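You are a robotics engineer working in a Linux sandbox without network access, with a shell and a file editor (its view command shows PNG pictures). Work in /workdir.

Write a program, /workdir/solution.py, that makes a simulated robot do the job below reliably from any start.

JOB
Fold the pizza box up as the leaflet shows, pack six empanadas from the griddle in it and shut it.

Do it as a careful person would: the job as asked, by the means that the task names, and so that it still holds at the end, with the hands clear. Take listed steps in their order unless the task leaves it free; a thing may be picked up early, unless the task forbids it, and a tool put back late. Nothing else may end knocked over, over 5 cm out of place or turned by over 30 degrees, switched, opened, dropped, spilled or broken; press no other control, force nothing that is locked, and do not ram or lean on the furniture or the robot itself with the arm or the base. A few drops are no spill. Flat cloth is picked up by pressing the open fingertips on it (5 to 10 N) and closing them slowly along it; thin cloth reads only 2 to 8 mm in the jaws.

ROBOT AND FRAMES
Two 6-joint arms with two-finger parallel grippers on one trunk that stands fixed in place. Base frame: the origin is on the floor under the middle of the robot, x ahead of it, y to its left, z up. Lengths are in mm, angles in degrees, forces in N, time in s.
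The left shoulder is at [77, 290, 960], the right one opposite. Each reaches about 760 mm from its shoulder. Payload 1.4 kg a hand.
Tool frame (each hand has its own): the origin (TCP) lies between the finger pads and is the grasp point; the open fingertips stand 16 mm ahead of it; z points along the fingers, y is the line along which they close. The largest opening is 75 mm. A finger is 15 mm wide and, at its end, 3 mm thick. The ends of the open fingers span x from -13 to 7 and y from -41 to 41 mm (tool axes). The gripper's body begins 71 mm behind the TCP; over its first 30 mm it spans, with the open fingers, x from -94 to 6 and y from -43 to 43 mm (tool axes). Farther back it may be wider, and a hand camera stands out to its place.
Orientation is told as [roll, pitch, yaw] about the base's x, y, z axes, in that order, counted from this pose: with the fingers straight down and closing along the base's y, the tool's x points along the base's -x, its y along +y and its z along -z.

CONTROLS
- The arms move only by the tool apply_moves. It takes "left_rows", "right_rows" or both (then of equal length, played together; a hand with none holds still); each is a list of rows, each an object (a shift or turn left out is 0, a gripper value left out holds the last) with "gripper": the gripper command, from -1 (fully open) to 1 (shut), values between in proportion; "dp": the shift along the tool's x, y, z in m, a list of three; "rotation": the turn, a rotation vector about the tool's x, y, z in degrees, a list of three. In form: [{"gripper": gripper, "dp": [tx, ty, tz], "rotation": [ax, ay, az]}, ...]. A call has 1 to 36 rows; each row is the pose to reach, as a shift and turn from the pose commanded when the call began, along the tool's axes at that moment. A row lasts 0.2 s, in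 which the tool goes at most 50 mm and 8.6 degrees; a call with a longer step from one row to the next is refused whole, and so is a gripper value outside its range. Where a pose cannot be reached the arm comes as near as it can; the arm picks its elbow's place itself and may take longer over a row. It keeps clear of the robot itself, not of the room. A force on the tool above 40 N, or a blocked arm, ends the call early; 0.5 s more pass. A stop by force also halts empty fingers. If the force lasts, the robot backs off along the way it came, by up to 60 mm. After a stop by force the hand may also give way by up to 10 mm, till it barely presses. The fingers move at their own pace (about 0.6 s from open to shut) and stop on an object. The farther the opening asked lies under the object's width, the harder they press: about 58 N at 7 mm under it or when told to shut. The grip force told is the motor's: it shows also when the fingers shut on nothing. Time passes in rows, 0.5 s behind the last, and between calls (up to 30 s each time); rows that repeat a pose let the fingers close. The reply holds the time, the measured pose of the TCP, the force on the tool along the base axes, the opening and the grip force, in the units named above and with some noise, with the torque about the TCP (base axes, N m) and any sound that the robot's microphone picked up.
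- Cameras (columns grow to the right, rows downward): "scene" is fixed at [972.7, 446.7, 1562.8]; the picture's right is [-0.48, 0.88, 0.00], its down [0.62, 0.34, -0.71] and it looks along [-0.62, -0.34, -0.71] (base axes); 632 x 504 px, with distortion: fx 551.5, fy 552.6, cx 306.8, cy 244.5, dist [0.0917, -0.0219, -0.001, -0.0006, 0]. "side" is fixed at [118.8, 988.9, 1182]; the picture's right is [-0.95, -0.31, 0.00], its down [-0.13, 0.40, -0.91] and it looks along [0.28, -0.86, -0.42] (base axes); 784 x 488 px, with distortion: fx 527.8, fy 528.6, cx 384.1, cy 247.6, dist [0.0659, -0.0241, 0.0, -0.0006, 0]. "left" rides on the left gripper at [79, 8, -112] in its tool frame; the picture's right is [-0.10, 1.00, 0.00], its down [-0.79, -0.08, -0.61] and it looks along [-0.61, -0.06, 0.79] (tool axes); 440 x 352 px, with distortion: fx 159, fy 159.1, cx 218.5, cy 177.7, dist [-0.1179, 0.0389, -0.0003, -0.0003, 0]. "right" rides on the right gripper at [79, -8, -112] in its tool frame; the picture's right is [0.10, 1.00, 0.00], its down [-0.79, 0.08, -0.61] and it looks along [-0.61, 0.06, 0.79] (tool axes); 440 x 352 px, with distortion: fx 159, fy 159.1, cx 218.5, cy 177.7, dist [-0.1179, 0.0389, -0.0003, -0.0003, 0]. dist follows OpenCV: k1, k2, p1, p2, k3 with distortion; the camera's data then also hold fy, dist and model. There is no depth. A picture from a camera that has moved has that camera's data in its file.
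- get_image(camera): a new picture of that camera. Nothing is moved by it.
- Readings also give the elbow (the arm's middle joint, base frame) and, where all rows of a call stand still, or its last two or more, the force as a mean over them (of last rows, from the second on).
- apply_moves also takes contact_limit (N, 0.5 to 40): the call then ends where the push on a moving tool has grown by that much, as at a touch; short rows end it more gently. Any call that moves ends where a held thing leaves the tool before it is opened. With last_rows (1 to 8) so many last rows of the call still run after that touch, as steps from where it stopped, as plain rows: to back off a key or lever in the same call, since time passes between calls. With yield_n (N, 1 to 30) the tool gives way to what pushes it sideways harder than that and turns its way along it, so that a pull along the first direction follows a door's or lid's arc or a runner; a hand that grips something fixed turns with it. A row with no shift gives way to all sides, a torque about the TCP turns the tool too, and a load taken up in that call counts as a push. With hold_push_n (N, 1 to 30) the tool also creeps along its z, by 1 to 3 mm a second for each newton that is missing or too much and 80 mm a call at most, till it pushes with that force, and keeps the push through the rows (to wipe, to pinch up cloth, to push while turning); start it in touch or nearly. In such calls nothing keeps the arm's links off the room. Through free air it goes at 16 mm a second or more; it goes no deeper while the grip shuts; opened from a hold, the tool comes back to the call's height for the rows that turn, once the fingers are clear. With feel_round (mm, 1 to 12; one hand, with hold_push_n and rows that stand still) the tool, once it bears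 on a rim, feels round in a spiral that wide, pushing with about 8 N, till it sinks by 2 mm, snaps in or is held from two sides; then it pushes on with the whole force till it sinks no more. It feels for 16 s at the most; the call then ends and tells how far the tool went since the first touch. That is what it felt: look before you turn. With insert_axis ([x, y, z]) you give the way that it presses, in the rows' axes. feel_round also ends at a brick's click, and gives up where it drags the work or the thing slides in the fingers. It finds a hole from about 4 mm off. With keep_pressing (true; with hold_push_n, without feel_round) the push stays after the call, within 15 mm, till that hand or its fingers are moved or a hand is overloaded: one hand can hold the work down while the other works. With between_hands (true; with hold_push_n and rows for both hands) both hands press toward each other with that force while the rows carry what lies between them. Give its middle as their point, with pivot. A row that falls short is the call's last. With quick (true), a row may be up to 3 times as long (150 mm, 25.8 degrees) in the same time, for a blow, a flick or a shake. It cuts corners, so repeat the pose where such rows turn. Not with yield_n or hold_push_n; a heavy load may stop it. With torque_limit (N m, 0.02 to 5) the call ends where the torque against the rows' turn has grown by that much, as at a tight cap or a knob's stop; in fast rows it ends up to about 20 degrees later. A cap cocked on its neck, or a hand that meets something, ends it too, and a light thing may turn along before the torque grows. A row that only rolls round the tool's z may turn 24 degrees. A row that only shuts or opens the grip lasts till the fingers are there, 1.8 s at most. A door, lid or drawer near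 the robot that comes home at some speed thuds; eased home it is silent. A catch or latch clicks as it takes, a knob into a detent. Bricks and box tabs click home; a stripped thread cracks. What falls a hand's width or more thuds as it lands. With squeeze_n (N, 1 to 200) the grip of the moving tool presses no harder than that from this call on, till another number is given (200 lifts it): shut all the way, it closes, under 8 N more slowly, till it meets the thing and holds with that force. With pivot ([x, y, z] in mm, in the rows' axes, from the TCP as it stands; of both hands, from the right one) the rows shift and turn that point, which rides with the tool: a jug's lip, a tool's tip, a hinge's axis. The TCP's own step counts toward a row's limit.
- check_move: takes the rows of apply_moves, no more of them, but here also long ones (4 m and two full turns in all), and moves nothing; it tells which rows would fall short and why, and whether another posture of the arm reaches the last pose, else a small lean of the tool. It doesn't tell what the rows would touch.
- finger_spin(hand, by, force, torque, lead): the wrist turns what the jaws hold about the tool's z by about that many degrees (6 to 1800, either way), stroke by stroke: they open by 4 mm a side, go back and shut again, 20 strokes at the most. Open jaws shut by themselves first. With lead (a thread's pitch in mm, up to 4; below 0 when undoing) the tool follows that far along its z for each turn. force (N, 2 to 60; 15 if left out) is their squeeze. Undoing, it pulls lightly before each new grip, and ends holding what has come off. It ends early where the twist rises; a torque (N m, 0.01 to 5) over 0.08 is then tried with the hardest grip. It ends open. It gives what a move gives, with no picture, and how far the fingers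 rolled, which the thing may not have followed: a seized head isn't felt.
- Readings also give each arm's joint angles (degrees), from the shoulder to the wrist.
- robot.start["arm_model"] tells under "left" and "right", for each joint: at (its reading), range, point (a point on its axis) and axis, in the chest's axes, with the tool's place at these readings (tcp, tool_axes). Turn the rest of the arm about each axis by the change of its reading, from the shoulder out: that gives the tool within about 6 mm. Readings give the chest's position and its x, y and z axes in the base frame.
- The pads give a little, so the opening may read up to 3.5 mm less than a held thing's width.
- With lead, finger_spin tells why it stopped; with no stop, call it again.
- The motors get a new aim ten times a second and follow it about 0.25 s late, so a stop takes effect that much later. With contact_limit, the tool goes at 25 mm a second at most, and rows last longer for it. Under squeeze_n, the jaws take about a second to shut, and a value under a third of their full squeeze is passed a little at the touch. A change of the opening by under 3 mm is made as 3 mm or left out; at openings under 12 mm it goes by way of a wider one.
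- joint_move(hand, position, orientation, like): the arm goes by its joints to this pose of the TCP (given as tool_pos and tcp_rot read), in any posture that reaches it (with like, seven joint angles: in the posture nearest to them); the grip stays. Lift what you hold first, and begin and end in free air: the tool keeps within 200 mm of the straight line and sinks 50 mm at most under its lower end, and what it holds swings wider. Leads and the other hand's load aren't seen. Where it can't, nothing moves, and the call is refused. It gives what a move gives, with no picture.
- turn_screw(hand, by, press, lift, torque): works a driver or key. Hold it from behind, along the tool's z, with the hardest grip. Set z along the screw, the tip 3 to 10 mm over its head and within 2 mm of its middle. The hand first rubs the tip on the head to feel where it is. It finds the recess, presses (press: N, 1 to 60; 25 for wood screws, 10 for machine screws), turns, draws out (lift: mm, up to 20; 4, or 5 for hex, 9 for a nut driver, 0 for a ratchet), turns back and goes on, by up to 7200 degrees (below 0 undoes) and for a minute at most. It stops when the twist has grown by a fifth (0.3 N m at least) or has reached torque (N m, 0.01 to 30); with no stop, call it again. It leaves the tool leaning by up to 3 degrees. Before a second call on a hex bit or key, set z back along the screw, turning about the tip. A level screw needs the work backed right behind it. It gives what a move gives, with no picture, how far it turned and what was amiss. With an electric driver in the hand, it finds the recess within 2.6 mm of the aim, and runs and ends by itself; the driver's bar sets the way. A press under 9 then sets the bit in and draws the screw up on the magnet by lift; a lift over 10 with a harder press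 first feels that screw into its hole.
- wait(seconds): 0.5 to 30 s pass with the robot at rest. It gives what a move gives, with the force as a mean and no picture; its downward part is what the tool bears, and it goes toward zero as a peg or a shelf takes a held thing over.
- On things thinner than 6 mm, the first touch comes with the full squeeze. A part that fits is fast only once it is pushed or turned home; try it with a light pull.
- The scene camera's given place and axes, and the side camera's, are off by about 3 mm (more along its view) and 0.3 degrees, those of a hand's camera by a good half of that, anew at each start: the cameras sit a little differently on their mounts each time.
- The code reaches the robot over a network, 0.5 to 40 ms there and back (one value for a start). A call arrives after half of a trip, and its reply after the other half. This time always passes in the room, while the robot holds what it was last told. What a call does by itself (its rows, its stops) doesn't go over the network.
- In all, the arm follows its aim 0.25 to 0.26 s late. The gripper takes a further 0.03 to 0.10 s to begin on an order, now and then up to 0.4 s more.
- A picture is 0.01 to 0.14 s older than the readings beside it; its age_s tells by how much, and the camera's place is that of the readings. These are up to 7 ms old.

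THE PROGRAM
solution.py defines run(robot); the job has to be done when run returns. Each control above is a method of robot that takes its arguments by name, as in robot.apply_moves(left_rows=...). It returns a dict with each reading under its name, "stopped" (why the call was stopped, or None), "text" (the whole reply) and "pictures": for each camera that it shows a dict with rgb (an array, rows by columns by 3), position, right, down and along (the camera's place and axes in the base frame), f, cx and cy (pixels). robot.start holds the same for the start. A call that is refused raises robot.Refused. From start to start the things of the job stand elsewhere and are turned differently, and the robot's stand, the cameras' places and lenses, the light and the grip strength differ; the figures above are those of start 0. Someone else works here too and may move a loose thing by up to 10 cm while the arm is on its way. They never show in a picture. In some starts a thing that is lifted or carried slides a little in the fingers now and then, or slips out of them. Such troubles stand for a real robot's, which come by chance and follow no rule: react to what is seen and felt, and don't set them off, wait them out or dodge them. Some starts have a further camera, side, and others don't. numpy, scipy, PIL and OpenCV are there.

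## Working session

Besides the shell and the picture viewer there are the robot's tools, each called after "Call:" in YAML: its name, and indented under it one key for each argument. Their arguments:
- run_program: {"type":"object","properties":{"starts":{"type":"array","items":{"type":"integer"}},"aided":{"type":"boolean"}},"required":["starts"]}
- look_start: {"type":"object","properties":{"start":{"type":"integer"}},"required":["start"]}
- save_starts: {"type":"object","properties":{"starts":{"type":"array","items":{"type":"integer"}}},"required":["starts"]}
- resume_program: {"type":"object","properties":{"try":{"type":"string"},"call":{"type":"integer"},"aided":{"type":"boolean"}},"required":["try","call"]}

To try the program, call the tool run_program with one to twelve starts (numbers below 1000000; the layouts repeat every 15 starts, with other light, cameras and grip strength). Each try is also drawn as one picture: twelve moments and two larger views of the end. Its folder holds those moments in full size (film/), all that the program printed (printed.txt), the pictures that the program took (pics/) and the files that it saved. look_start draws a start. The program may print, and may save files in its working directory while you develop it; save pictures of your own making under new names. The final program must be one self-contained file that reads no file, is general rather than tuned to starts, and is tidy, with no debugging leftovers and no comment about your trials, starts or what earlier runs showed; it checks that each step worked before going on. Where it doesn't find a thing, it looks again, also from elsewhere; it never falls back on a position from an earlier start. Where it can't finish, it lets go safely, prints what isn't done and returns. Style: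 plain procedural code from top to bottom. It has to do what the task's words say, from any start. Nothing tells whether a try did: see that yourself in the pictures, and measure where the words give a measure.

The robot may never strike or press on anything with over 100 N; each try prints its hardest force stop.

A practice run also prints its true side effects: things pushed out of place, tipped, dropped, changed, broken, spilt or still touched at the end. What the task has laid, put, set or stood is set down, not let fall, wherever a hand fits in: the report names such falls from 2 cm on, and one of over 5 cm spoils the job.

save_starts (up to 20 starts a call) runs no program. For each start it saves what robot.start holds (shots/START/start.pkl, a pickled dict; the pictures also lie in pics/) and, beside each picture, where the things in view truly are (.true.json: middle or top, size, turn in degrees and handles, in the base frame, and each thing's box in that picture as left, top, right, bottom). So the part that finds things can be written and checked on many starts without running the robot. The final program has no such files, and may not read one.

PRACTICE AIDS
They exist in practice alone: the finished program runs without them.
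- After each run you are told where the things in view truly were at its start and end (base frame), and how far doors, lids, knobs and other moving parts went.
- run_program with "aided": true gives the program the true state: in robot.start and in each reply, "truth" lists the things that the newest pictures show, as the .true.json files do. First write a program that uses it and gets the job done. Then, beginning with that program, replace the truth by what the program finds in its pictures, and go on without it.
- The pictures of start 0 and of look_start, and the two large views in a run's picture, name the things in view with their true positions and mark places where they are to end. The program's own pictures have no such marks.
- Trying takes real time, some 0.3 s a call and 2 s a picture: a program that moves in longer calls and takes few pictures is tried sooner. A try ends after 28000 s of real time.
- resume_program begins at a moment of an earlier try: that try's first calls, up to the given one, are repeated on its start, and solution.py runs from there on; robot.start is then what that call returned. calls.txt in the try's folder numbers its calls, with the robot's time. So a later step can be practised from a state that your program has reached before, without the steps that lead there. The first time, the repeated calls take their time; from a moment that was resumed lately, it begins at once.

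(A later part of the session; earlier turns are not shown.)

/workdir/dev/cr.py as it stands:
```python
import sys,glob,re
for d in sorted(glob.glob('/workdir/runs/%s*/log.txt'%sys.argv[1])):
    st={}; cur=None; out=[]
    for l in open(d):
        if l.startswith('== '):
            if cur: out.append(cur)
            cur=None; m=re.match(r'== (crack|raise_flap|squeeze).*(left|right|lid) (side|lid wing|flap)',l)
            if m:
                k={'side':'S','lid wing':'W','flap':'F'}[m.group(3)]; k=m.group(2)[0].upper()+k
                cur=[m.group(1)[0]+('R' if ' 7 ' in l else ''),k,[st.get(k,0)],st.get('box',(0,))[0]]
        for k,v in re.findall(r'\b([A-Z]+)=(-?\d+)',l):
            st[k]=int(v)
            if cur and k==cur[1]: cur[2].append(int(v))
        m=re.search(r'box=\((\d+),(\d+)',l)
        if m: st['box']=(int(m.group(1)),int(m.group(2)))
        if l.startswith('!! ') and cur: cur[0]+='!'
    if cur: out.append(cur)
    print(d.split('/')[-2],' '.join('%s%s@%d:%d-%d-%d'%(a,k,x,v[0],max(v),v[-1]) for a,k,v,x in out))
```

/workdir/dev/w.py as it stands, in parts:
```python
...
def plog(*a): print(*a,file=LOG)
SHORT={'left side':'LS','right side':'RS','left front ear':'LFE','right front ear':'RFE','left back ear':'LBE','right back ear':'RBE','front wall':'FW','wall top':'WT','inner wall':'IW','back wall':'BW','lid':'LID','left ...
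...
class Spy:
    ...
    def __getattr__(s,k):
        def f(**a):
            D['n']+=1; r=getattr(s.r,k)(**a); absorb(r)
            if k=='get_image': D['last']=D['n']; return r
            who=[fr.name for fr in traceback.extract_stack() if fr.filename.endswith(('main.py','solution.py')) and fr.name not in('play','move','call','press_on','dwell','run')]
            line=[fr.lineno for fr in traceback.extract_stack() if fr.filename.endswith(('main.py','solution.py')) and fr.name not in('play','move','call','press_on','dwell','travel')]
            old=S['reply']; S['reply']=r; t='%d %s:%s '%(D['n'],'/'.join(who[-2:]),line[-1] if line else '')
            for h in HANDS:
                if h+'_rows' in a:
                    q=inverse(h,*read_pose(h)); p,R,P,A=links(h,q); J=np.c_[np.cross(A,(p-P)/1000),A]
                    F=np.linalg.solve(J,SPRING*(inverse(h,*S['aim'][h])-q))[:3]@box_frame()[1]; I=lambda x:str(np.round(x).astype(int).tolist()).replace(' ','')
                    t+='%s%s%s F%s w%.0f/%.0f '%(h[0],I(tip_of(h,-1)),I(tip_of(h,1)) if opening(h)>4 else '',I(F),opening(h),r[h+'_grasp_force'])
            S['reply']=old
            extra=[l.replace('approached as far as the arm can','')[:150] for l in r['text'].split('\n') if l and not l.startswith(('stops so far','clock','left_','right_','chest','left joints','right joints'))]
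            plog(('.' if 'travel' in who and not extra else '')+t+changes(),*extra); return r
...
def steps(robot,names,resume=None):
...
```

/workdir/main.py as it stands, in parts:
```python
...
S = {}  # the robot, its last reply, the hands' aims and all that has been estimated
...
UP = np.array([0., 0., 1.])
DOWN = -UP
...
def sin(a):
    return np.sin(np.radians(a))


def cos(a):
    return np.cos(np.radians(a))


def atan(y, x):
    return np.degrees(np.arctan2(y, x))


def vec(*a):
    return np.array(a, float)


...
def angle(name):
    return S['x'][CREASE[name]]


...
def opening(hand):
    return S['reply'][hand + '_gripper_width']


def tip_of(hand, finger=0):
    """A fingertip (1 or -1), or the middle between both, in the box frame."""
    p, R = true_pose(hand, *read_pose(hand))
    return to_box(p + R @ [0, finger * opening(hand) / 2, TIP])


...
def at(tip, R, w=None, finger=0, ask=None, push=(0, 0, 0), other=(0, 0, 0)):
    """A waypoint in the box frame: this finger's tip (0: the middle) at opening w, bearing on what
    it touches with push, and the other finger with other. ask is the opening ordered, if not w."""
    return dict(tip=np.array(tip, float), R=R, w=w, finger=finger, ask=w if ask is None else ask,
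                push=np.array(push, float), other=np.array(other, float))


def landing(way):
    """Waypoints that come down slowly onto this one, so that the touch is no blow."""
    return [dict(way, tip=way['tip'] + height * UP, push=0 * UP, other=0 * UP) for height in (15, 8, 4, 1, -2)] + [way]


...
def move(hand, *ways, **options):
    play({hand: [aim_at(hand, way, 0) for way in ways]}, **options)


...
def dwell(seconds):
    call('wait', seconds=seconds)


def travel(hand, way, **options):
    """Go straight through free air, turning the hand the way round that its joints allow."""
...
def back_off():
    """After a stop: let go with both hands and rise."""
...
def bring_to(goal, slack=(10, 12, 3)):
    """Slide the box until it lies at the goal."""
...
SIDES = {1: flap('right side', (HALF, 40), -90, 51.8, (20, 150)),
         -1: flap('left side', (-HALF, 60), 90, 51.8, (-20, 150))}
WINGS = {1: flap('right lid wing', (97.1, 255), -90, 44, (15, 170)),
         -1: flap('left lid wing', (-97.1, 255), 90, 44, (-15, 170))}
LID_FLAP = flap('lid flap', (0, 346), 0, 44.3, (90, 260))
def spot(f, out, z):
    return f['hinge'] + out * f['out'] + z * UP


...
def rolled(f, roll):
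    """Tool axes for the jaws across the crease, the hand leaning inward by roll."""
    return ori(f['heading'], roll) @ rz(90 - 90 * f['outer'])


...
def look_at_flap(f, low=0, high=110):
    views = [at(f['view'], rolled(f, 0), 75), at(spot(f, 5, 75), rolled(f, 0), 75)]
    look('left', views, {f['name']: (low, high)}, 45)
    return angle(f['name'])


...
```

Call:
run_program:
  starts: [0,1,6,8,10,13]
  aided: true

```text
start 0: the program ran to its end; ended at 664 s after 414 calls; force stops 0; side effects: none; picture: runs/100_start0/film.png
truly, at the start (base frame, mm): pizza box middle [303.0, 180.0, 741.0], turned -2.0 degrees; empanada middle [557.0, -196.0, 757.0], turned -5.0 degrees; pizza box inside top [303.0, 182.0, 743.0], turned -2.0 degrees; empanada middle [454.0, -190.0, 757.0], turned 3.0 degrees; empanada middle [352.0, -185.0, 757.0], turned -8.0 degrees; empanada middle [356.0, -107.0, 757.0], turned 1.0 degrees; empanada middle [459.0, -112.0, 757.0], turned -6.0 degrees; empanada middle [562.0, -118.0, 757.0], turned 2.0 degrees; sponge middle [210.0, -540.0, 836.0], turned 0.0 degrees; pizza box front wall middle [299.0, 53.0, 741.0], turned to -0.0 degrees (shut 90.0, open 0.0); pizza box wall top middle [298.0, 24.0, 741.0], turned to -0.0 degrees (shut 90.0, open 0.0); pastry ball middle [280.0, -670.0, 836.0], turned 41.0 degrees; pastry ball middle [210.0, -670.0, 836.0], turned 83.0 degrees; pizza box right side middle [430.0, 176.0, 741.0], turned to 0.0 degrees (shut 90.0, open 0.0); pizza box inner wall middle [297.0, -5.0, 741.0], turned to 0.0 degrees (shut 90.0, open 0.0); pizza box right front ear middle [426.0, 49.0, 741.0], turned to -0.0 degrees (shut 90.0, open 0.0)
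truly, at the end (base frame, mm): pizza box middle [631.0, 210.0, 742.0], turned -2.0 degrees; empanada middle [557.0, -196.0, 757.0], turned -5.0 degrees; pizza box inside top [631.0, 212.0, 743.0], turned -2.0 degrees; empanada middle [454.0, -190.0, 757.0], turned 3.0 degrees; empanada middle [352.0, -185.0, 757.0], turned -8.0 degrees; empanada middle [356.0, -107.0, 757.0], turned 1.0 degrees; empanada middle [459.0, -112.0, 757.0], turned -6.0 degrees; empanada middle [562.0, -118.0, 757.0], turned 2.0 degrees; pizza box left side middle [504.0, 215.0, 745.0], turned to 8.7 degrees (shut 90.0, open 0.0); pizza box left back ear middle [509.0, 341.0, 745.0], turned to 0.0 degrees (shut 90.0, open 0.0); pizza box back wall middle [635.0, 337.0, 742.0], turned to 0.0 degrees (shut 90.0, open 0.0); sponge middle [210.0, -540.0, 836.0], turned 0.0 degrees; pizza box left front ear middle [499.0, 87.0, 745.0], turned to -0.0 degrees (shut 90.0, open 0.0); pizza box left lid wing middle [523.0, 467.0, 742.0], turned to 0.3 degrees (shut 90.0, open 0.0); pizza box front wall middle [626.0, 83.0, 742.0], turned to 0.0 degrees (shut 90.0, open 0.0); pizza box right side middle [737.0, 206.0, 767.0], turned to 79.2 degrees (shut 90.0, open 0.0)
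truly, parts that move: pizza box front wall turns from 90 (shut) to 0 (open) degrees: -0 at the start, -0.1 to 0.1 on the way, 0 at the end; pizza box wall top turns from 90 (shut) to 0 (open) degrees: -0 at the start, -0 to -0 on the way, -0 at the end; pizza box right side turns from 90 (shut) to 0 (open) degrees: 0 at the start, 0 to 136.2 on the way, 79.2 at the end; pizza box inner wall turns from 90 (shut) to 0 (open) degrees: 0 at the start, 0 to 0 on the way, 0 at the end; pizza box right front ear turns from 90 (shut) to 0 (open) degrees: -0 at the start, -2.5 to -0 on the way, -1.2 at the end; pizza box left side turns from 90 (shut) to 0 (open) degrees: 0 at the start, 0 to 10 on the way, 8.7 at the end; pizza box back wall turns from 90 (shut) to 0 (open) degrees: -0 at the start, -0 to -0 on the way, 0 at the end; pizza box right back ear turns from 90 (shut) to 0 (open) degrees: 0 at the start, -2.6 to 0 on the way, -1.2 at the end
FAILED the left side does not stay up

start 1: the program ran to its end; ended at 474 s after 321 calls; force stops 0; side effects: none; picture: runs/100_start1/film.png
truly, at the start (base frame, mm): pizza box middle [460.0, 87.0, 741.0], turned 2.0 degrees; empanada middle [479.0, -252.0, 757.0], turned -151.0 degrees; pizza box inside top [460.0, 88.0, 743.0], turned 2.0 degrees; empanada middle [510.0, -324.0, 757.0], turned -160.0 degrees; empanada middle [384.0, -292.0, 757.0], turned -159.0 degrees; empanada middle [415.0, -364.0, 757.0], turned -152.0 degrees; empanada middle [574.0, -211.0, 757.0], turned -162.0 degrees; empanada middle [605.0, -283.0, 757.0], turned -153.0 degrees; sponge middle [310.0, -640.0, 836.0], turned 0.0 degrees; kitchen scale middle [70.0, -700.0, 829.0], turned 180.0 degrees; pastry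 ball middle [310.0, -770.0, 836.0], turned 83.0 degrees; pizza box left front ear middle [336.0, -44.0, 741.0], turned to -0.0 degrees (shut 90.0, open 0.0); pizza box left side middle [333.0, 83.0, 741.0], turned to 0.0 degrees (shut 90.0, open 0.0); pestle middle [190.0, -850.0, 890.0], turned 0.0 degrees; pastry ball middle [380.0, -770.0, 836.0], turned 41.0 degrees; pizza box front wall middle [463.0, -40.0, 741.0], turned to -0.0 degrees (shut 90.0, open 0.0)
truly, at the end (base frame, mm): pizza box middle [609.0, 79.0, 742.0], turned 1.0 degrees; empanada middle [479.0, -252.0, 757.0], turned -151.0 degrees; pizza box inside top [609.0, 81.0, 743.0], turned 1.0 degrees; empanada middle [510.0, -324.0, 757.0], turned -160.0 degrees; empanada middle [384.0, -292.0, 757.0], turned -159.0 degrees; empanada middle [415.0, -364.0, 757.0], turned -152.0 degrees; empanada middle [574.0, -211.0, 757.0], turned -162.0 degrees; empanada middle [605.0, -283.0, 757.0], turned -153.0 degrees; pizza box left side middle [482.0, 76.0, 744.0], turned to 4.8 degrees (shut 90.0, open 0.0); pizza box left back ear middle [479.0, 203.0, 744.0], turned to 0.0 degrees (shut 90.0, open 0.0); pizza box back wall middle [606.0, 206.0, 742.0], turned to -0.0 degrees (shut 90.0, open 0.0); pizza box left front ear middle [485.0, -52.0, 744.0], turned to -0.0 degrees (shut 90.0, open 0.0); pizza box left lid wing middle [486.0, 329.0, 742.0], turned to 0.0 degrees (shut 90.0, open 0.0); sponge middle [310.0, -640.0, 836.0], turned 0.0 degrees; pizza box front wall middle [612.0, -48.0, 742.0], turned to 0.0 degrees (shut 90.0, open 0.0); pizza box lid middle [603.0, 328.0, 742.0], turned to 0.0 degrees (shut 90.0, open 0.0)
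truly, parts that move: pizza box left front ear turns from 90 (shut) to 0 (open) degrees: -0 at the start, -0 to -0 on the way, -0 at the end; pizza box left side turns from 90 (shut) to 0 (open) degrees: 0 at the start, 0 to 6.8 on the way, 4.8 at the end; pizza box front wall turns from 90 (shut) to 0 (open) degrees: -0 at the start, -0 to 0.1 on the way, 0 at the end; pizza box wall top turns from 90 (shut) to 0 (open) degrees: -0 at the start, -0 to -0 on the way, -0 at the end; pizza box inner wall turns from 90 (shut) to 0 (open) degrees: 0 at the start, 0 to 0 on the way, 0 at the end; pizza box left back ear turns from 90 (shut) to 0 (open) degrees: 0 at the start, 0 to 0 on the way, 0 at the end; pizza box back wall turns from 90 (shut) to 0 (open) degrees: -0 at the start, -0 to 0.1 on the way, -0 at the end; pizza box right side turns from 90 (shut) to 0 (open) degrees: 0 at the start, 0 to 0.2 on the way, 0.2 at the end
FAILED the left side does not stay up

start 6: the program ran to its end; ended at 539 s after 344 calls; force stops 0; side effects: none; picture: runs/100_start6/film.png
truly, at the start (base frame, mm): pizza box middle [408.0, 156.0, 741.0], turned 8.0 degrees; empanada middle [358.0, -203.0, 757.0], turned -6.0 degrees; pizza box inside top [408.0, 158.0, 743.0], turned 8.0 degrees; empanada middle [460.0, -205.0, 757.0], turned 5.0 degrees; empanada middle [359.0, -125.0, 757.0], turned 3.0 degrees; empanada middle [563.0, -207.0, 757.0], turned -3.0 degrees; empanada middle [462.0, -127.0, 757.0], turned -4.0 degrees; empanada middle [565.0, -129.0, 757.0], turned 4.0 degrees; pizza box left side middle [283.0, 138.0, 741.0], turned to 0.0 degrees (shut 90.0, open 0.0); pizza box left front ear middle [301.0, 12.0, 741.0], turned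 to -0.0 degrees (shut 90.0, open 0.0); pizza box front wall middle [427.0, 30.0, 741.0], turned to -0.0 degrees (shut 90.0, open 0.0); pizza box wall top middle [431.0, 2.0, 741.0], turned to -0.0 degrees (shut 90.0, open 0.0); pizza box inner wall middle [435.0, -27.0, 741.0], turned to 0.0 degrees (shut 90.0, open 0.0); pizza box left back ear middle [265.0, 263.0, 741.0], turned to 0.0 degrees (shut 90.0, open 0.0); pizza box back wall middle [390.0, 282.0, 741.0], turned to -0.0 degrees (shut 90.0, open 0.0); griddle middle [461.0, -168.0, 745.0], turned -91.0 degrees
truly, at the end (base frame, mm): pizza box middle [655.0, 162.0, 742.0], turned -6.0 degrees; empanada middle [358.0, -203.0, 757.0], turned -6.0 degrees; pizza box inside top [655.0, 163.0, 743.0], turned -6.0 degrees; empanada middle [460.0, -205.0, 757.0], turned 5.0 degrees; empanada middle [359.0, -125.0, 757.0], turned 3.0 degrees; empanada middle [563.0, -207.0, 757.0], turned -3.0 degrees; empanada middle [462.0, -127.0, 757.0], turned -4.0 degrees; empanada middle [565.0, -129.0, 757.0], turned 4.0 degrees; pizza box left side middle [528.0, 175.0, 742.0], turned to 0.7 degrees (shut 90.0, open 0.0); pizza box left back ear middle [541.0, 301.0, 742.0], turned to 0.0 degrees (shut 90.0, open 0.0); sponge middle [310.0, -540.0, 836.0], turned 0.0 degrees; pizza box back wall middle [668.0, 288.0, 741.0], turned to -0.0 degrees (shut 90.0, open 0.0); pizza box left front ear middle [515.0, 48.0, 742.0], turned to 0.0 degrees (shut 90.0, open 0.0); pizza box left lid wing middle [564.0, 425.0, 742.0], turned to 0.0 degrees (shut 90.0, open 0.0); pizza box front wall middle [642.0, 35.0, 741.0], turned to -0.0 degrees (shut 90.0, open 0.0); pizza box lid middle [680.0, 410.0, 741.0], turned to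 0.0 degrees (shut 90.0, open 0.0)
truly, parts that move: pizza box left side turns from 90 (shut) to 0 (open) degrees: 0 at the start, 0 to 2.2 on the way, 0.7 at the end; pizza box left front ear turns from 90 (shut) to 0 (open) degrees: -0 at the start, -0 to 0.1 on the way, 0 at the end; pizza box front wall turns from 90 (shut) to 0 (open) degrees: -0 at the start, -0 to 0.2 on the way, -0 at the end; pizza box wall top turns from 90 (shut) to 0 (open) degrees: -0 at the start, -0 to -0 on the way, 0 at the end; pizza box inner wall turns from 90 (shut) to 0 (open) degrees: 0 at the start, 0 to 0 on the way, 0 at the end; pizza box left back ear turns from 90 (shut) to 0 (open) degrees: 0 at the start, 0 to 0.1 on the way, 0 at the end; pizza box back wall turns from 90 (shut) to 0 (open) degrees: -0 at the start, -0 to -0 on the way, -0 at the end; pizza box right side turns from 90 (shut) to 0 (open) degrees: 0 at the start, 0 to 136.3 on the way, 79 at the end
FAILED the left side does not stay up

start 8: the program ran to its end; ended at 708 s after 384 calls; force stops 0; side effects: none; picture: runs/100_start8/film.png
truly, at the start (base frame, mm): pizza box middle [334.0, 128.0, 741.0], turned 19.0 degrees; empanada middle [449.0, -220.0, 757.0], turned 8.0 degrees; pizza box inside top [334.0, 129.0, 743.0], turned 19.0 degrees; empanada middle [550.0, -139.0, 757.0], turned 7.0 degrees; empanada middle [552.0, -217.0, 757.0], turned 0.0 degrees; empanada middle [344.0, -145.0, 757.0], turned 6.0 degrees; empanada middle [447.0, -142.0, 757.0], turned -1.0 degrees; empanada middle [346.0, -223.0, 757.0], turned -3.0 degrees; pizza box front wall middle [375.0, 7.0, 741.0], turned to -0.0 degrees (shut 90.0, open 0.0); pizza box left side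 middle [214.0, 87.0, 741.0], turned to 0.0 degrees (shut 90.0, open 0.0); pizza box wall top middle [384.0, -20.0, 741.0], turned to -0.0 degrees (shut 90.0, open 0.0); pizza box left front ear middle [255.0, -34.0, 741.0], turned to -0.0 degrees (shut 90.0, open 0.0); pizza box inner wall middle [393.0, -47.0, 741.0], turned to 0.0 degrees (shut 90.0, open 0.0); pizza box right side middle [455.0, 168.0, 741.0], turned to 0.0 degrees (shut 90.0, open 0.0); pizza box right front ear middle [495.0, 48.0, 741.0], turned to -0.0 degrees (shut 90.0, open 0.0); pizza box back wall middle [293.0, 248.0, 741.0], turned to -0.0 degrees (shut 90.0, open 0.0)
truly, at the end (base frame, mm): pizza box middle [485.0, 55.0, 742.0], turned -2.0 degrees; empanada middle [449.0, -221.0, 757.0], turned 8.0 degrees; pizza box inside top [485.0, 57.0, 743.0], turned -2.0 degrees; empanada middle [549.0, -139.0, 757.0], turned 7.0 degrees; empanada middle [552.0, -217.0, 757.0], turned 0.0 degrees; empanada middle [343.0, -146.0, 757.0], turned 6.0 degrees; empanada middle [446.0, -143.0, 757.0], turned -1.0 degrees; empanada middle [346.0, -224.0, 757.0], turned -3.0 degrees; sponge middle [210.0, -540.0, 836.0], turned 0.0 degrees; pizza box left lid wing middle [376.0, 311.0, 743.0], turned to 2.9 degrees (shut 90.0, open 0.0); pizza box lid middle [493.0, 304.0, 741.0], turned to 0.0 degrees (shut 90.0, open 0.0); pizza box left back ear middle [414.0, 153.0, 767.0], turned to 95.8 degrees (shut 90.0, open 0.0); pastry ball middle [280.0, -670.0, 836.0], turned 41.0 degrees; pastry ball middle [210.0, -670.0, 836.0], turned 83.0 degrees; pizza box lid flap middle [496.0, 422.0, 742.0], turned to 0.2 degrees (shut 90.0, open 0.0); pizza box back wall middle [489.0, 182.0, 742.0], turned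 to -0.0 degrees (shut 90.0, open 0.0)
truly, parts that move: pizza box front wall turns from 90 (shut) to 0 (open) degrees: -0 at the start, -0 to 90.8 on the way, 89.4 at the end; pizza box left side turns from 90 (shut) to 0 (open) degrees: 0 at the start, 0 to 137 on the way, 89.2 at the end; pizza box wall top turns from 90 (shut) to 0 (open) degrees: -0 at the start, -0 to 98.4 on the way, 90.4 at the end; pizza box left front ear turns from 90 (shut) to 0 (open) degrees: -0 at the start, -3.6 to 156.3 on the way, 89.6 at the end; pizza box inner wall turns from 90 (shut) to 0 (open) degrees: 0 at the start, 0 to 109.9 on the way, 88.8 at the end; pizza box right side turns from 90 (shut) to 0 (open) degrees: 0 at the start, 0 to 135.9 on the way, 89.5 at the end; pizza box right front ear turns from 90 (shut) to 0 (open) degrees: -0 at the start, -2 to 150.8 on the way, 89.6 at the end; pizza box back wall turns from 90 (shut) to 0 (open) degrees: -0 at the start, -2.9 to 0.4 on the way, -0 at the end
FAILED the box was lost from sight

start 10: the program ran to its end; ended at 524 s after 341 calls; force stops 0; side effects: none; picture: runs/100_start10/film.png
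truly, at the start (base frame, mm): pizza box middle [428.0, 163.0, 741.0], turned -3.0 degrees; empanada middle [453.0, -306.0, 757.0], turned -1.0 degrees; pizza box inside top [428.0, 165.0, 743.0], turned -3.0 degrees; empanada middle [448.0, -228.0, 757.0], turned 8.0 degrees; empanada middle [551.0, -221.0, 757.0], turned 1.0 degrees; empanada middle [659.0, -293.0, 757.0], turned 2.0 degrees; empanada middle [556.0, -299.0, 757.0], turned 10.0 degrees; empanada middle [654.0, -215.0, 757.0], turned 9.0 degrees; sponge middle [310.0, -590.0, 836.0], turned 0.0 degrees; pastry ball middle [310.0, -720.0, 836.0], turned 83.0 degrees; pastry ball middle [380.0, -720.0, 836.0], turned 41.0 degrees; pizza box left front ear middle [296.0, 42.0, 741.0], turned to -0.0 degrees (shut 90.0, open 0.0); pestle middle [190.0, -800.0, 890.0], turned 0.0 degrees; kitchen scale middle [70.0, -650.0, 829.0], turned 180.0 degrees; pizza box left side middle [301.0, 169.0, 741.0], turned to 0.0 degrees (shut 90.0, open 0.0); pizza box front wall middle [422.0, 36.0, 741.0], turned to -0.0 degrees (shut 90.0, open 0.0)
truly, at the end (base frame, mm): pizza box middle [601.0, 139.0, 742.0], turned -8.0 degrees; empanada middle [453.0, -306.0, 757.0], turned -1.0 degrees; pizza box inside top [601.0, 141.0, 743.0], turned -8.0 degrees; empanada middle [448.0, -228.0, 757.0], turned 8.0 degrees; empanada middle [551.0, -221.0, 757.0], turned 1.0 degrees; empanada middle [659.0, -293.0, 757.0], turned 2.0 degrees; empanada middle [556.0, -299.0, 757.0], turned 10.0 degrees; empanada middle [654.0, -215.0, 757.0], turned 9.0 degrees; pizza box left side middle [475.0, 156.0, 743.0], turned to 4.3 degrees (shut 90.0, open 0.0); pizza box left back ear middle [492.0, 282.0, 743.0], turned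 to -0.0 degrees (shut 90.0, open 0.0); pizza box back wall middle [618.0, 265.0, 742.0], turned to -0.0 degrees (shut 90.0, open 0.0); sponge middle [310.0, -590.0, 836.0], turned 0.0 degrees; pizza box left front ear middle [458.0, 30.0, 743.0], turned to 0.1 degrees (shut 90.0, open 0.0); pizza box left lid wing middle [518.0, 405.0, 742.0], turned to 0.0 degrees (shut 90.0, open 0.0); pizza box front wall middle [584.0, 13.0, 742.0], turned to 0.0 degrees (shut 90.0, open 0.0); pizza box lid middle [634.0, 386.0, 741.0], turned to 0.0 degrees (shut 90.0, open 0.0)
truly, parts that move: pizza box left front ear turns from 90 (shut) to 0 (open) degrees: -0 at the start, -0 to 0.2 on the way, 0.1 at the end; pizza box left side turns from 90 (shut) to 0 (open) degrees: 0 at the start, 0 to 6.4 on the way, 4.3 at the end; pizza box front wall turns from 90 (shut) to 0 (open) degrees: -0 at the start, -0 to 0.1 on the way, 0 at the end; pizza box wall top turns from 90 (shut) to 0 (open) degrees: -0 at the start, -0 to -0 on the way, -0 at the end; pizza box inner wall turns from 90 (shut) to 0 (open) degrees: 0 at the start, 0 to 0 on the way, 0 at the end; kitchen scale tare button slides from 0 (shut) to 2 (open) mm: -0 at the start, -0 to -0 on the way, -0 at the end; pizza box back wall turns from 90 (shut) to 0 (open) degrees: -0 at the start, -0 to -0 on the way, -0 at the end; pizza box right side turns from 90 (shut) to 0 (open) degrees: 0 at the start, 0 to 0 on the way, 0 at the end
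FAILED the left side does not stay up

start 13: the program ran to its end; ended at 499 s after 346 calls; force stops 0; side effects: none; picture: runs/100_start13/film.png
truly, at the start (base frame, mm): pizza box middle [534.0, 131.0, 741.0], turned 20.0 degrees; empanada middle [402.0, -288.0, 757.0], turned -3.0 degrees; pizza box inside top [533.0, 133.0, 743.0], turned 20.0 degrees; empanada middle [505.0, -285.0, 757.0], turned 7.0 degrees; empanada middle [503.0, -207.0, 757.0], turned -2.0 degrees; empanada middle [606.0, -205.0, 757.0], turned 6.0 degrees; empanada middle [608.0, -283.0, 757.0], turned -1.0 degrees; empanada middle [400.0, -210.0, 757.0], turned 6.0 degrees; pizza box left side middle [414.0, 87.0, 741.0], turned to 0.0 degrees (shut 90.0, open 0.0); griddle middle [504.0, -248.0, 745.0], turned -88.0 degrees; pizza box left back ear middle [370.0, 205.0, 741.0], turned to 0.0 degrees (shut 90.0, open 0.0); pizza box left front ear middle [459.0, -33.0, 741.0], turned to -0.0 degrees (shut 90.0, open 0.0); pizza box left lid wing middle [336.0, 327.0, 741.0], turned to 0.0 degrees (shut 90.0, open 0.0); pizza box back wall middle [489.0, 250.0, 741.0], turned to -0.0 degrees (shut 90.0, open 0.0); pizza box front wall middle [578.0, 12.0, 741.0], turned to -0.0 degrees (shut 90.0, open 0.0); pizza box wall top middle [588.0, -15.0, 741.0], turned to -0.0 degrees (shut 90.0, open 0.0)
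truly, at the end (base frame, mm): pizza box middle [674.0, 167.0, 742.0], turned 8.0 degrees; empanada middle [402.0, -288.0, 757.0], turned -3.0 degrees; pizza box inside top [674.0, 168.0, 743.0], turned 8.0 degrees; empanada middle [505.0, -285.0, 757.0], turned 7.0 degrees; empanada middle [503.0, -207.0, 757.0], turned -2.0 degrees; empanada middle [606.0, -205.0, 757.0], turned 6.0 degrees; empanada middle [608.0, -283.0, 757.0], turned -1.0 degrees; empanada middle [400.0, -210.0, 757.0], turned 6.0 degrees; pizza box left side middle [548.0, 149.0, 742.0], turned to 0.9 degrees (shut 90.0, open 0.0); pizza box left back ear middle [531.0, 274.0, 742.0], turned to 0.1 degrees (shut 90.0, open 0.0); pizza box back wall middle [657.0, 293.0, 742.0], turned to 0.0 degrees (shut 90.0, open 0.0); pizza box left front ear middle [566.0, 23.0, 742.0], turned to 0.1 degrees (shut 90.0, open 0.0); pizza box left lid wing middle [523.0, 401.0, 742.0], turned to 0.0 degrees (shut 90.0, open 0.0); pizza box front wall middle [692.0, 41.0, 742.0], turned to 0.0 degrees (shut 90.0, open 0.0); pizza box lid middle [640.0, 413.0, 742.0], turned to -0.0 degrees (shut 90.0, open 0.0); sponge middle [360.0, -640.0, 836.0], turned 0.0 degrees
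truly, parts that move: pizza box left side turns from 90 (shut) to 0 (open) degrees: 0 at the start, 0 to 2 on the way, 0.9 at the end; pizza box left back ear turns from 90 (shut) to 0 (open) degrees: 0 at the start, 0 to 0.1 on the way, 0.1 at the end; pizza box left front ear turns from 90 (shut) to 0 (open) degrees: -0 at the start, -0 to 0.1 on the way, 0.1 at the end; pizza box left lid wing turns from 90 (shut) to 0 (open) degrees: 0 at the start, 0 to 0 on the way, 0 at the end; pizza box back wall turns from 90 (shut) to 0 (open) degrees: -0 at the start, -0 to -0 on the way, 0 at the end; pizza box front wall turns from 90 (shut) to 0 (open) degrees: -0 at the start, -0 to 0.2 on the way, 0 at the end; pizza box wall top turns from 90 (shut) to 0 (open) degrees: -0 at the start, -0 to -0 on the way, 0 at the end; pizza box inner wall turns from 90 (shut) to 0 (open) degrees: -0 at the start, -0 to -0 on the way, -0 at the end
FAILED the left side does not stay up
```

```bash
cd /workdir; python3 dev/cr.py 100; ./sm 100 '^(!!|MARK)' 130
```

```text
100_start0 cRS@303:0-3-3 cRS@346:3-9-9 rRS@318:9-58-25 rRS@349:25-88-45 rRRS@331:45-136-80 cLS@404:0-6-6 cLS@425:6-6-5 cLS@454:5-6-6 cLS@464:6-7-7 cLS@483:7-7-6 cLS@503:6-6-6 cLS@518:6-7-7 cLS@534:7-7-7 cLS@553:7-7-7 c!LS@568:7-7-6 c!LS@575:8-8-8 c!LS@579:9-9-8 c!LS@584:9-9-8 c!LS@588:9-9-8 c!LS@593:9-9-8 c!LS@597:9-9-9 c!LS@601:9-9-9 c!LS@605:9-9-8 c!LS@609:9-9-8 c!LS@613:9-9-9 c!LS@618:9-9-9 c!LS@621:9-9-9 c!LS@624:9-9-9 c!LS@627:9-9-9
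100_start1 cLS@460:0-0-0 cLS@480:0-0-0 cLS@496:0-3-3 c!LS@513:3-4-4 c!LS@519:5-5-5 c!LS@523:6-6-6 c!LS@526:6-6-6 c!LS@529:6-6-6 c!LS@535:5-5-5 c!LS@540:6-6-6 c!LS@545:6-6-6 c!LS@550:6-6-6 c!LS@556:5-5-5 c!LS@561:5-5-5 c!LS@567:5-5-5 c!LS@572:5-5-5 c!LS@576:5-5-5 c!LS@579:6-6-6 c!LS@582:5-5-5 c!LS@586:5-5-5 c!LS@589:5-5-5 c!LS@592:5-5-5 c!LS@599:5-5-5 c!LS@604:5-5-5
100_start10 cLS@428:0-1-1 cLS@461:1-1-0 cLS@488:0-1-1 cLS@507:1-1-0 cLS@527:0-3-3 c!LS@545:3-3-3 c!LS@549:4-4-4 c!LS@553:5-6-6 c!LS@556:4-4-4 c!LS@560:5-6-6 c!LS@562:4-4-4 c!LS@565:4-4-4 c!LS@567:5-6-6 c!LS@569:5-5-5 c!LS@572:5-5-5 c!LS@575:4-4-4 c!LS@577:5-5-5 c!LS@581:4-4-4 c!LS@583:4-4-4 c!LS@586:4-4-4 c!LS@589:5-6-6 c!LS@591:5-5-5 c!LS@595:5-5-5 c!LS@598:5-5-5
100_start13 c!LS@534:0-0-0 c!LS@561:0-0-0 c!LS@567:1-1-1 c!LS@571:1-1-1 c!LS@575:1-1-1 c!LS@580:0-0-0 c!LS@584:1-1-1 c!LS@588:1-1-1 c!LS@592:1-1-1 c!LS@596:1-1-1 c!LS@603:1-1-1 c!LS@607:1-1-1 rLS@613:0-0-0 c!LS@623:0-0-0 rLS@629:1-1-0 c!LS@638:0-0-0 c!LS@645:0-0-0 c!LS@651:1-1-1 c!LS@656:1-1-1 c!LS@661:1-1-1 c!LS@665:1-1-1 c!LS@667:1-1-1 c!LS@671:1-1-1
100_start6 cRS@408:0-8-8 cRS@398:8-34-14 rRS@371:14-86-42 rRRS@355:42-136-80 cLS@410:0-1-0 cLS@453:0-1-1 cLS@490:1-1-0 c!LS@526:0-0-0 rLS@548:0-0-0 c!LS@555:0-0-0 c!LS@561:1-1-1 c!LS@566:1-1-1 c!LS@571:1-1-1 c!LS@574:1-1-1 c!LS@578:1-1-1 c!LS@583:1-1-1 c!LS@588:0-0-0 c!LS@593:1-1-1 c!LS@597:1-1-1 rLS@603:1-1-0 c!LS@611:0-0-0 rLS@614:1-1-0 c!LS@622:0-0-0 c!LS@629:1-1-1 c!LS@636:0-0-0 c!LS@641:0-0-0 c!LS@643:1-1-1 c!LS@650:0-0-0
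100_start8 cRS@334:0-13-13 rRS@322:13-85-42 rRRS@307:42-136-80 cLS@406:0-4-4 cLS@428:4-6-6 cLS@436:6-10-10 rLS@452:10-85-40 rRLS@456:40-130-76 sLS@410:76-137-81 cRW@384:0-10-10 cRW@378:10-16-16 rRW@369:16-87-44 rRRW@363:44-122-72 sRW@375:72-157-92 cLW@411:1-1-1 cLW@445:1-1-0 c!LW@468:0-3-3
#### 100_start0
MARK find_blank 0
MARK survey 27
!! crack out of reach of the left arm
!! crack out of reach of the left arm
!! crack out of reach of the left arm
!! crack out of reach of the left arm
!! crack out of reach of the left arm
!! crack out of reach of the left arm
!! crack out of reach of the left arm
!! crack out of reach of the left arm
!! crack out of reach of the left arm
!! crack out of reach of the left arm
!! crack out of reach of the left arm
!! crack out of reach of the left arm
!! crack out of reach of the left arm
!! crack out of reach of the left arm
!! crack out of reach of the left arm
!!!! the left side does not stay up
#### 100_start1
MARK find_blank 0
MARK survey 23
!! crack out of reach of the left arm
!! crack out of reach of the left arm
!! crack out of reach of the left arm
!! crack out of reach of the left arm
!! crack out of reach of the left arm
!! crack out of reach of the left arm
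!! crack out of reach of the left arm
!! crack out of reach of the left arm
!! crack out of reach of the left arm
!! crack out of reach of the left arm
!! crack out of reach of the left arm
!! crack out of reach of the left arm
!! crack out of reach of the left arm
!! crack out of reach of the left arm
!! crack out of reach of the left arm
!! crack out of reach of the left arm
!! crack out of reach of the left arm
!! crack out of reach of the left arm
!! crack out of reach of the left arm
!! crack out of reach of the left arm
!! crack out of reach of the left arm
!!!! the left side does not stay up
#### 100_start10
MARK find_blank 0
MARK survey 25
!! crack out of reach of the left arm
!! crack out of reach of the left arm
!! crack out of reach of the left arm
!! crack out of reach of the left arm
!! crack out of reach of the left arm
!! crack out of reach of the left arm
!! crack out of reach of the left arm
!! crack out of reach of the left arm
!! crack out of reach of the left arm
!! crack out of reach of the left arm
!! crack out of reach of the left arm
!! crack out of reach of the left arm
!! crack out of reach of the left arm
!! crack out of reach of the left arm
!! crack out of reach of the left arm
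!! crack out of reach of the left arm
!! crack out of reach of the left arm
!! crack out of reach of the left arm
!! crack out of reach of the left arm
!!!! the left side does not stay up
#### 100_start13
MARK find_blank 0
MARK survey 25
!! crack out of reach of the left arm
!! crack out of reach of the left arm
!! crack out of reach of the left arm
!! crack out of reach of the left arm
!! crack out of reach of the left arm
!! crack out of reach of the left arm
!! crack out of reach of the left arm
!! crack out of reach of the left arm
!! crack out of reach of the left arm
!! crack out of reach of the left arm
!! crack out of reach of the left arm
!! crack out of reach of the left arm
!! crack out of reach of the left arm
!! crack out of reach of the left arm
!! crack out of reach of the left arm
!! crack out of reach of the left arm
!! crack out of reach of the left arm
!! crack out of reach of the left arm
!! crack out of reach of the left arm
!! crack out of reach of the left arm
!! drag out of reach of the left arm
!! drag out of reach of the left arm
!! drag out of reach of the left arm
!! drag out of reach of the left arm
!! drag out of reach of the left arm
!! drag out of reach of the left arm
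!! drag out of reach of the left arm
!! drag out of reach of the left arm
!! bring_to the box could not be slid to its place
!! crack out of reach of the left arm
!!!! the left side does not stay up
#### 100_start6
MARK find_blank 0
MARK survey 27
!! crack out of reach of the left arm
!! crack out of reach of the left arm
!! crack out of reach of the left arm
!! crack out of reach of the left arm
!! crack out of reach of the left arm
!! crack out of reach of the left arm
!! crack out of reach of the left arm
!! crack out of reach of the left arm
!! crack out of reach of the left arm
!! crack out of reach of the left arm
!! crack out of reach of the left arm
!! crack out of reach of the left arm
!! crack out of reach of the left arm
!! crack out of reach of the left arm
!! crack out of reach of the left arm
!! crack out of reach of the left arm
!! crack out of reach of the left arm
!! crack out of reach of the left arm
!!!! the left side does not stay up
#### 100_start8
MARK find_blank 0
MARK survey 27
MARK fold_sides 137
MARK to_work_place 165
MARK fold_ears 216
MARK fold_front 274
!! look the box was lost from sight
!!!! the box was lost from sight
```

```bash
cd /workdir
cat > dev/crx.py <<'E'
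from w import *
def crack2(f,V):
    plog('== crack',f['name'],V)
    inner, out, length, fold = -f['outer'], f['out'], f['length'], angle(f['name'])
    edge = length * cos(fold); D=V.get('D',18); bias=V.get('bias',3)
    w = min(75, edge + 7+V['a'])
    level = -atan(3, w)
    P, R = spot(f, edge + 7 - w, 3), rolled(f, level)
    travel('left', at(P + 67 * UP, rolled(f, 0), w, inner), squeeze_n=V['sq'])
    move('left', *landing(at(P, R, w, inner, push=3 * DOWN, other=3 * DOWN)))
    P = tip_of('left', inner); ways=[]
    if V['mode']=='force':
        move('left', at(P, R, w, inner, push=10 * DOWN, other=3 * DOWN - 1 * out), at(P, R, w, inner, push=D * DOWN, other=3 * DOWN - 2 * out),
             at(P, R, w - 7, inner, ask=0, push=D * DOWN, other=3 * DOWN - bias * out))
        P, behind = tip_of('left', inner), opening('left') - edge
        for t in np.linspace(0,39,V['n']+1)[1:]:
            x, z = behind + length * cos(max(t, fold)), length * sin(t)
            R = rolled(f, level + atan(z, x))
            ways.append(at(P, R, np.hypot(x, z), inner, ask=0, push=D * DOWN, other=-bias * out))
    else:
        E=spot(f,edge,3); w=edge+V['a']-1
        move('left', *[at(P, R, w, inner, push=5 * DOWN, other=2 * DOWN - 1.5 * out)] * 3)
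        P = tip_of('left', inner)
        ways=[at(P, R, w, inner, push=d * DOWN, other=4 * DOWN - bias * out) for d in(11,D,D)]; a0=w-edge; ask=w
        ways.append(dict(ways[-1],ask=w-3.2)); ask-=3.2
        for i,t in enumerate(np.linspace(0,39,V['n']+1)[1:]):
            if i%V['every']==V['every']-1: ask-=3.1
            tt=max(t,fold); a=np.sqrt((ask+1.5)**2-(length*sin(t))**2)-length*cos(tt)
            x, z = a + length * cos(tt), length * sin(t)
            R = rolled(f, level + atan(z, x))
            ways.append(at(P+(a0-a)*out*V.get('follow',.8), R, ask+1.5, inner, ask=ask, push=D * DOWN, other=-bias * out))
    move('left', *ways, turn=8.5)
    P=tip_of('left',inner)
    move('left', at(P, R, 75, inner, push=5 * DOWN), at(P - 8 * out + 6 * UP, rolled(f, 15), 75, inner),
         at(P - 8 * out + 67 * UP, rolled(f, 0), 75, inner), turn=8)
def exp(VS,flaps=None):
    bring_to(vec(400,170,2)) if abs(S['x'][0]-400)>20 or abs(S['x'][3])>12 else None
    k=int(S['x'][0]*1000)
    for i,f in enumerate(flaps or (SIDES[1],SIDES[-1],WINGS[1],WINGS[-1],LID_FLAP)):
        key=list(VS)[(k+i)%len(VS)]; res=[]; n=SHORT[f['name']]
        look_at_flap(f); x0=S['x'][0]
        for _ in range(3):
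            try: crack2(f,VS[key])
            except Trouble as e: plog('!!',e); back_off(); res.append('!')
            look_at_flap(f); dwell(.5); res.append(D['truth'][n])
            if res[-1]>=12: break
        plog('RES',key,n,*res,'x %.0f>%.0f'%(x0,S['x'][0]))
E
cat > solution.py <<'E'
import sys; sys.path.insert(0,'/workdir/dev')
from crx import *
VS=dict(F16=dict(mode='force',a=16,sq=13,n=13),F8=dict(mode='force',a=8,sq=14,n=7),
        P1=dict(mode='pos',a=23,sq=200,n=6,every=1),P2=dict(mode='pos',a=18,sq=200,n=10,every=2))
def run(robot): steps(robot,['find_blank','survey',lambda: exp(VS)])
E
sed -i "s/('main.py','solution.py')/('main.py','solution.py','crx.py')/g" dev/w.py
```

```text
(no output)
```

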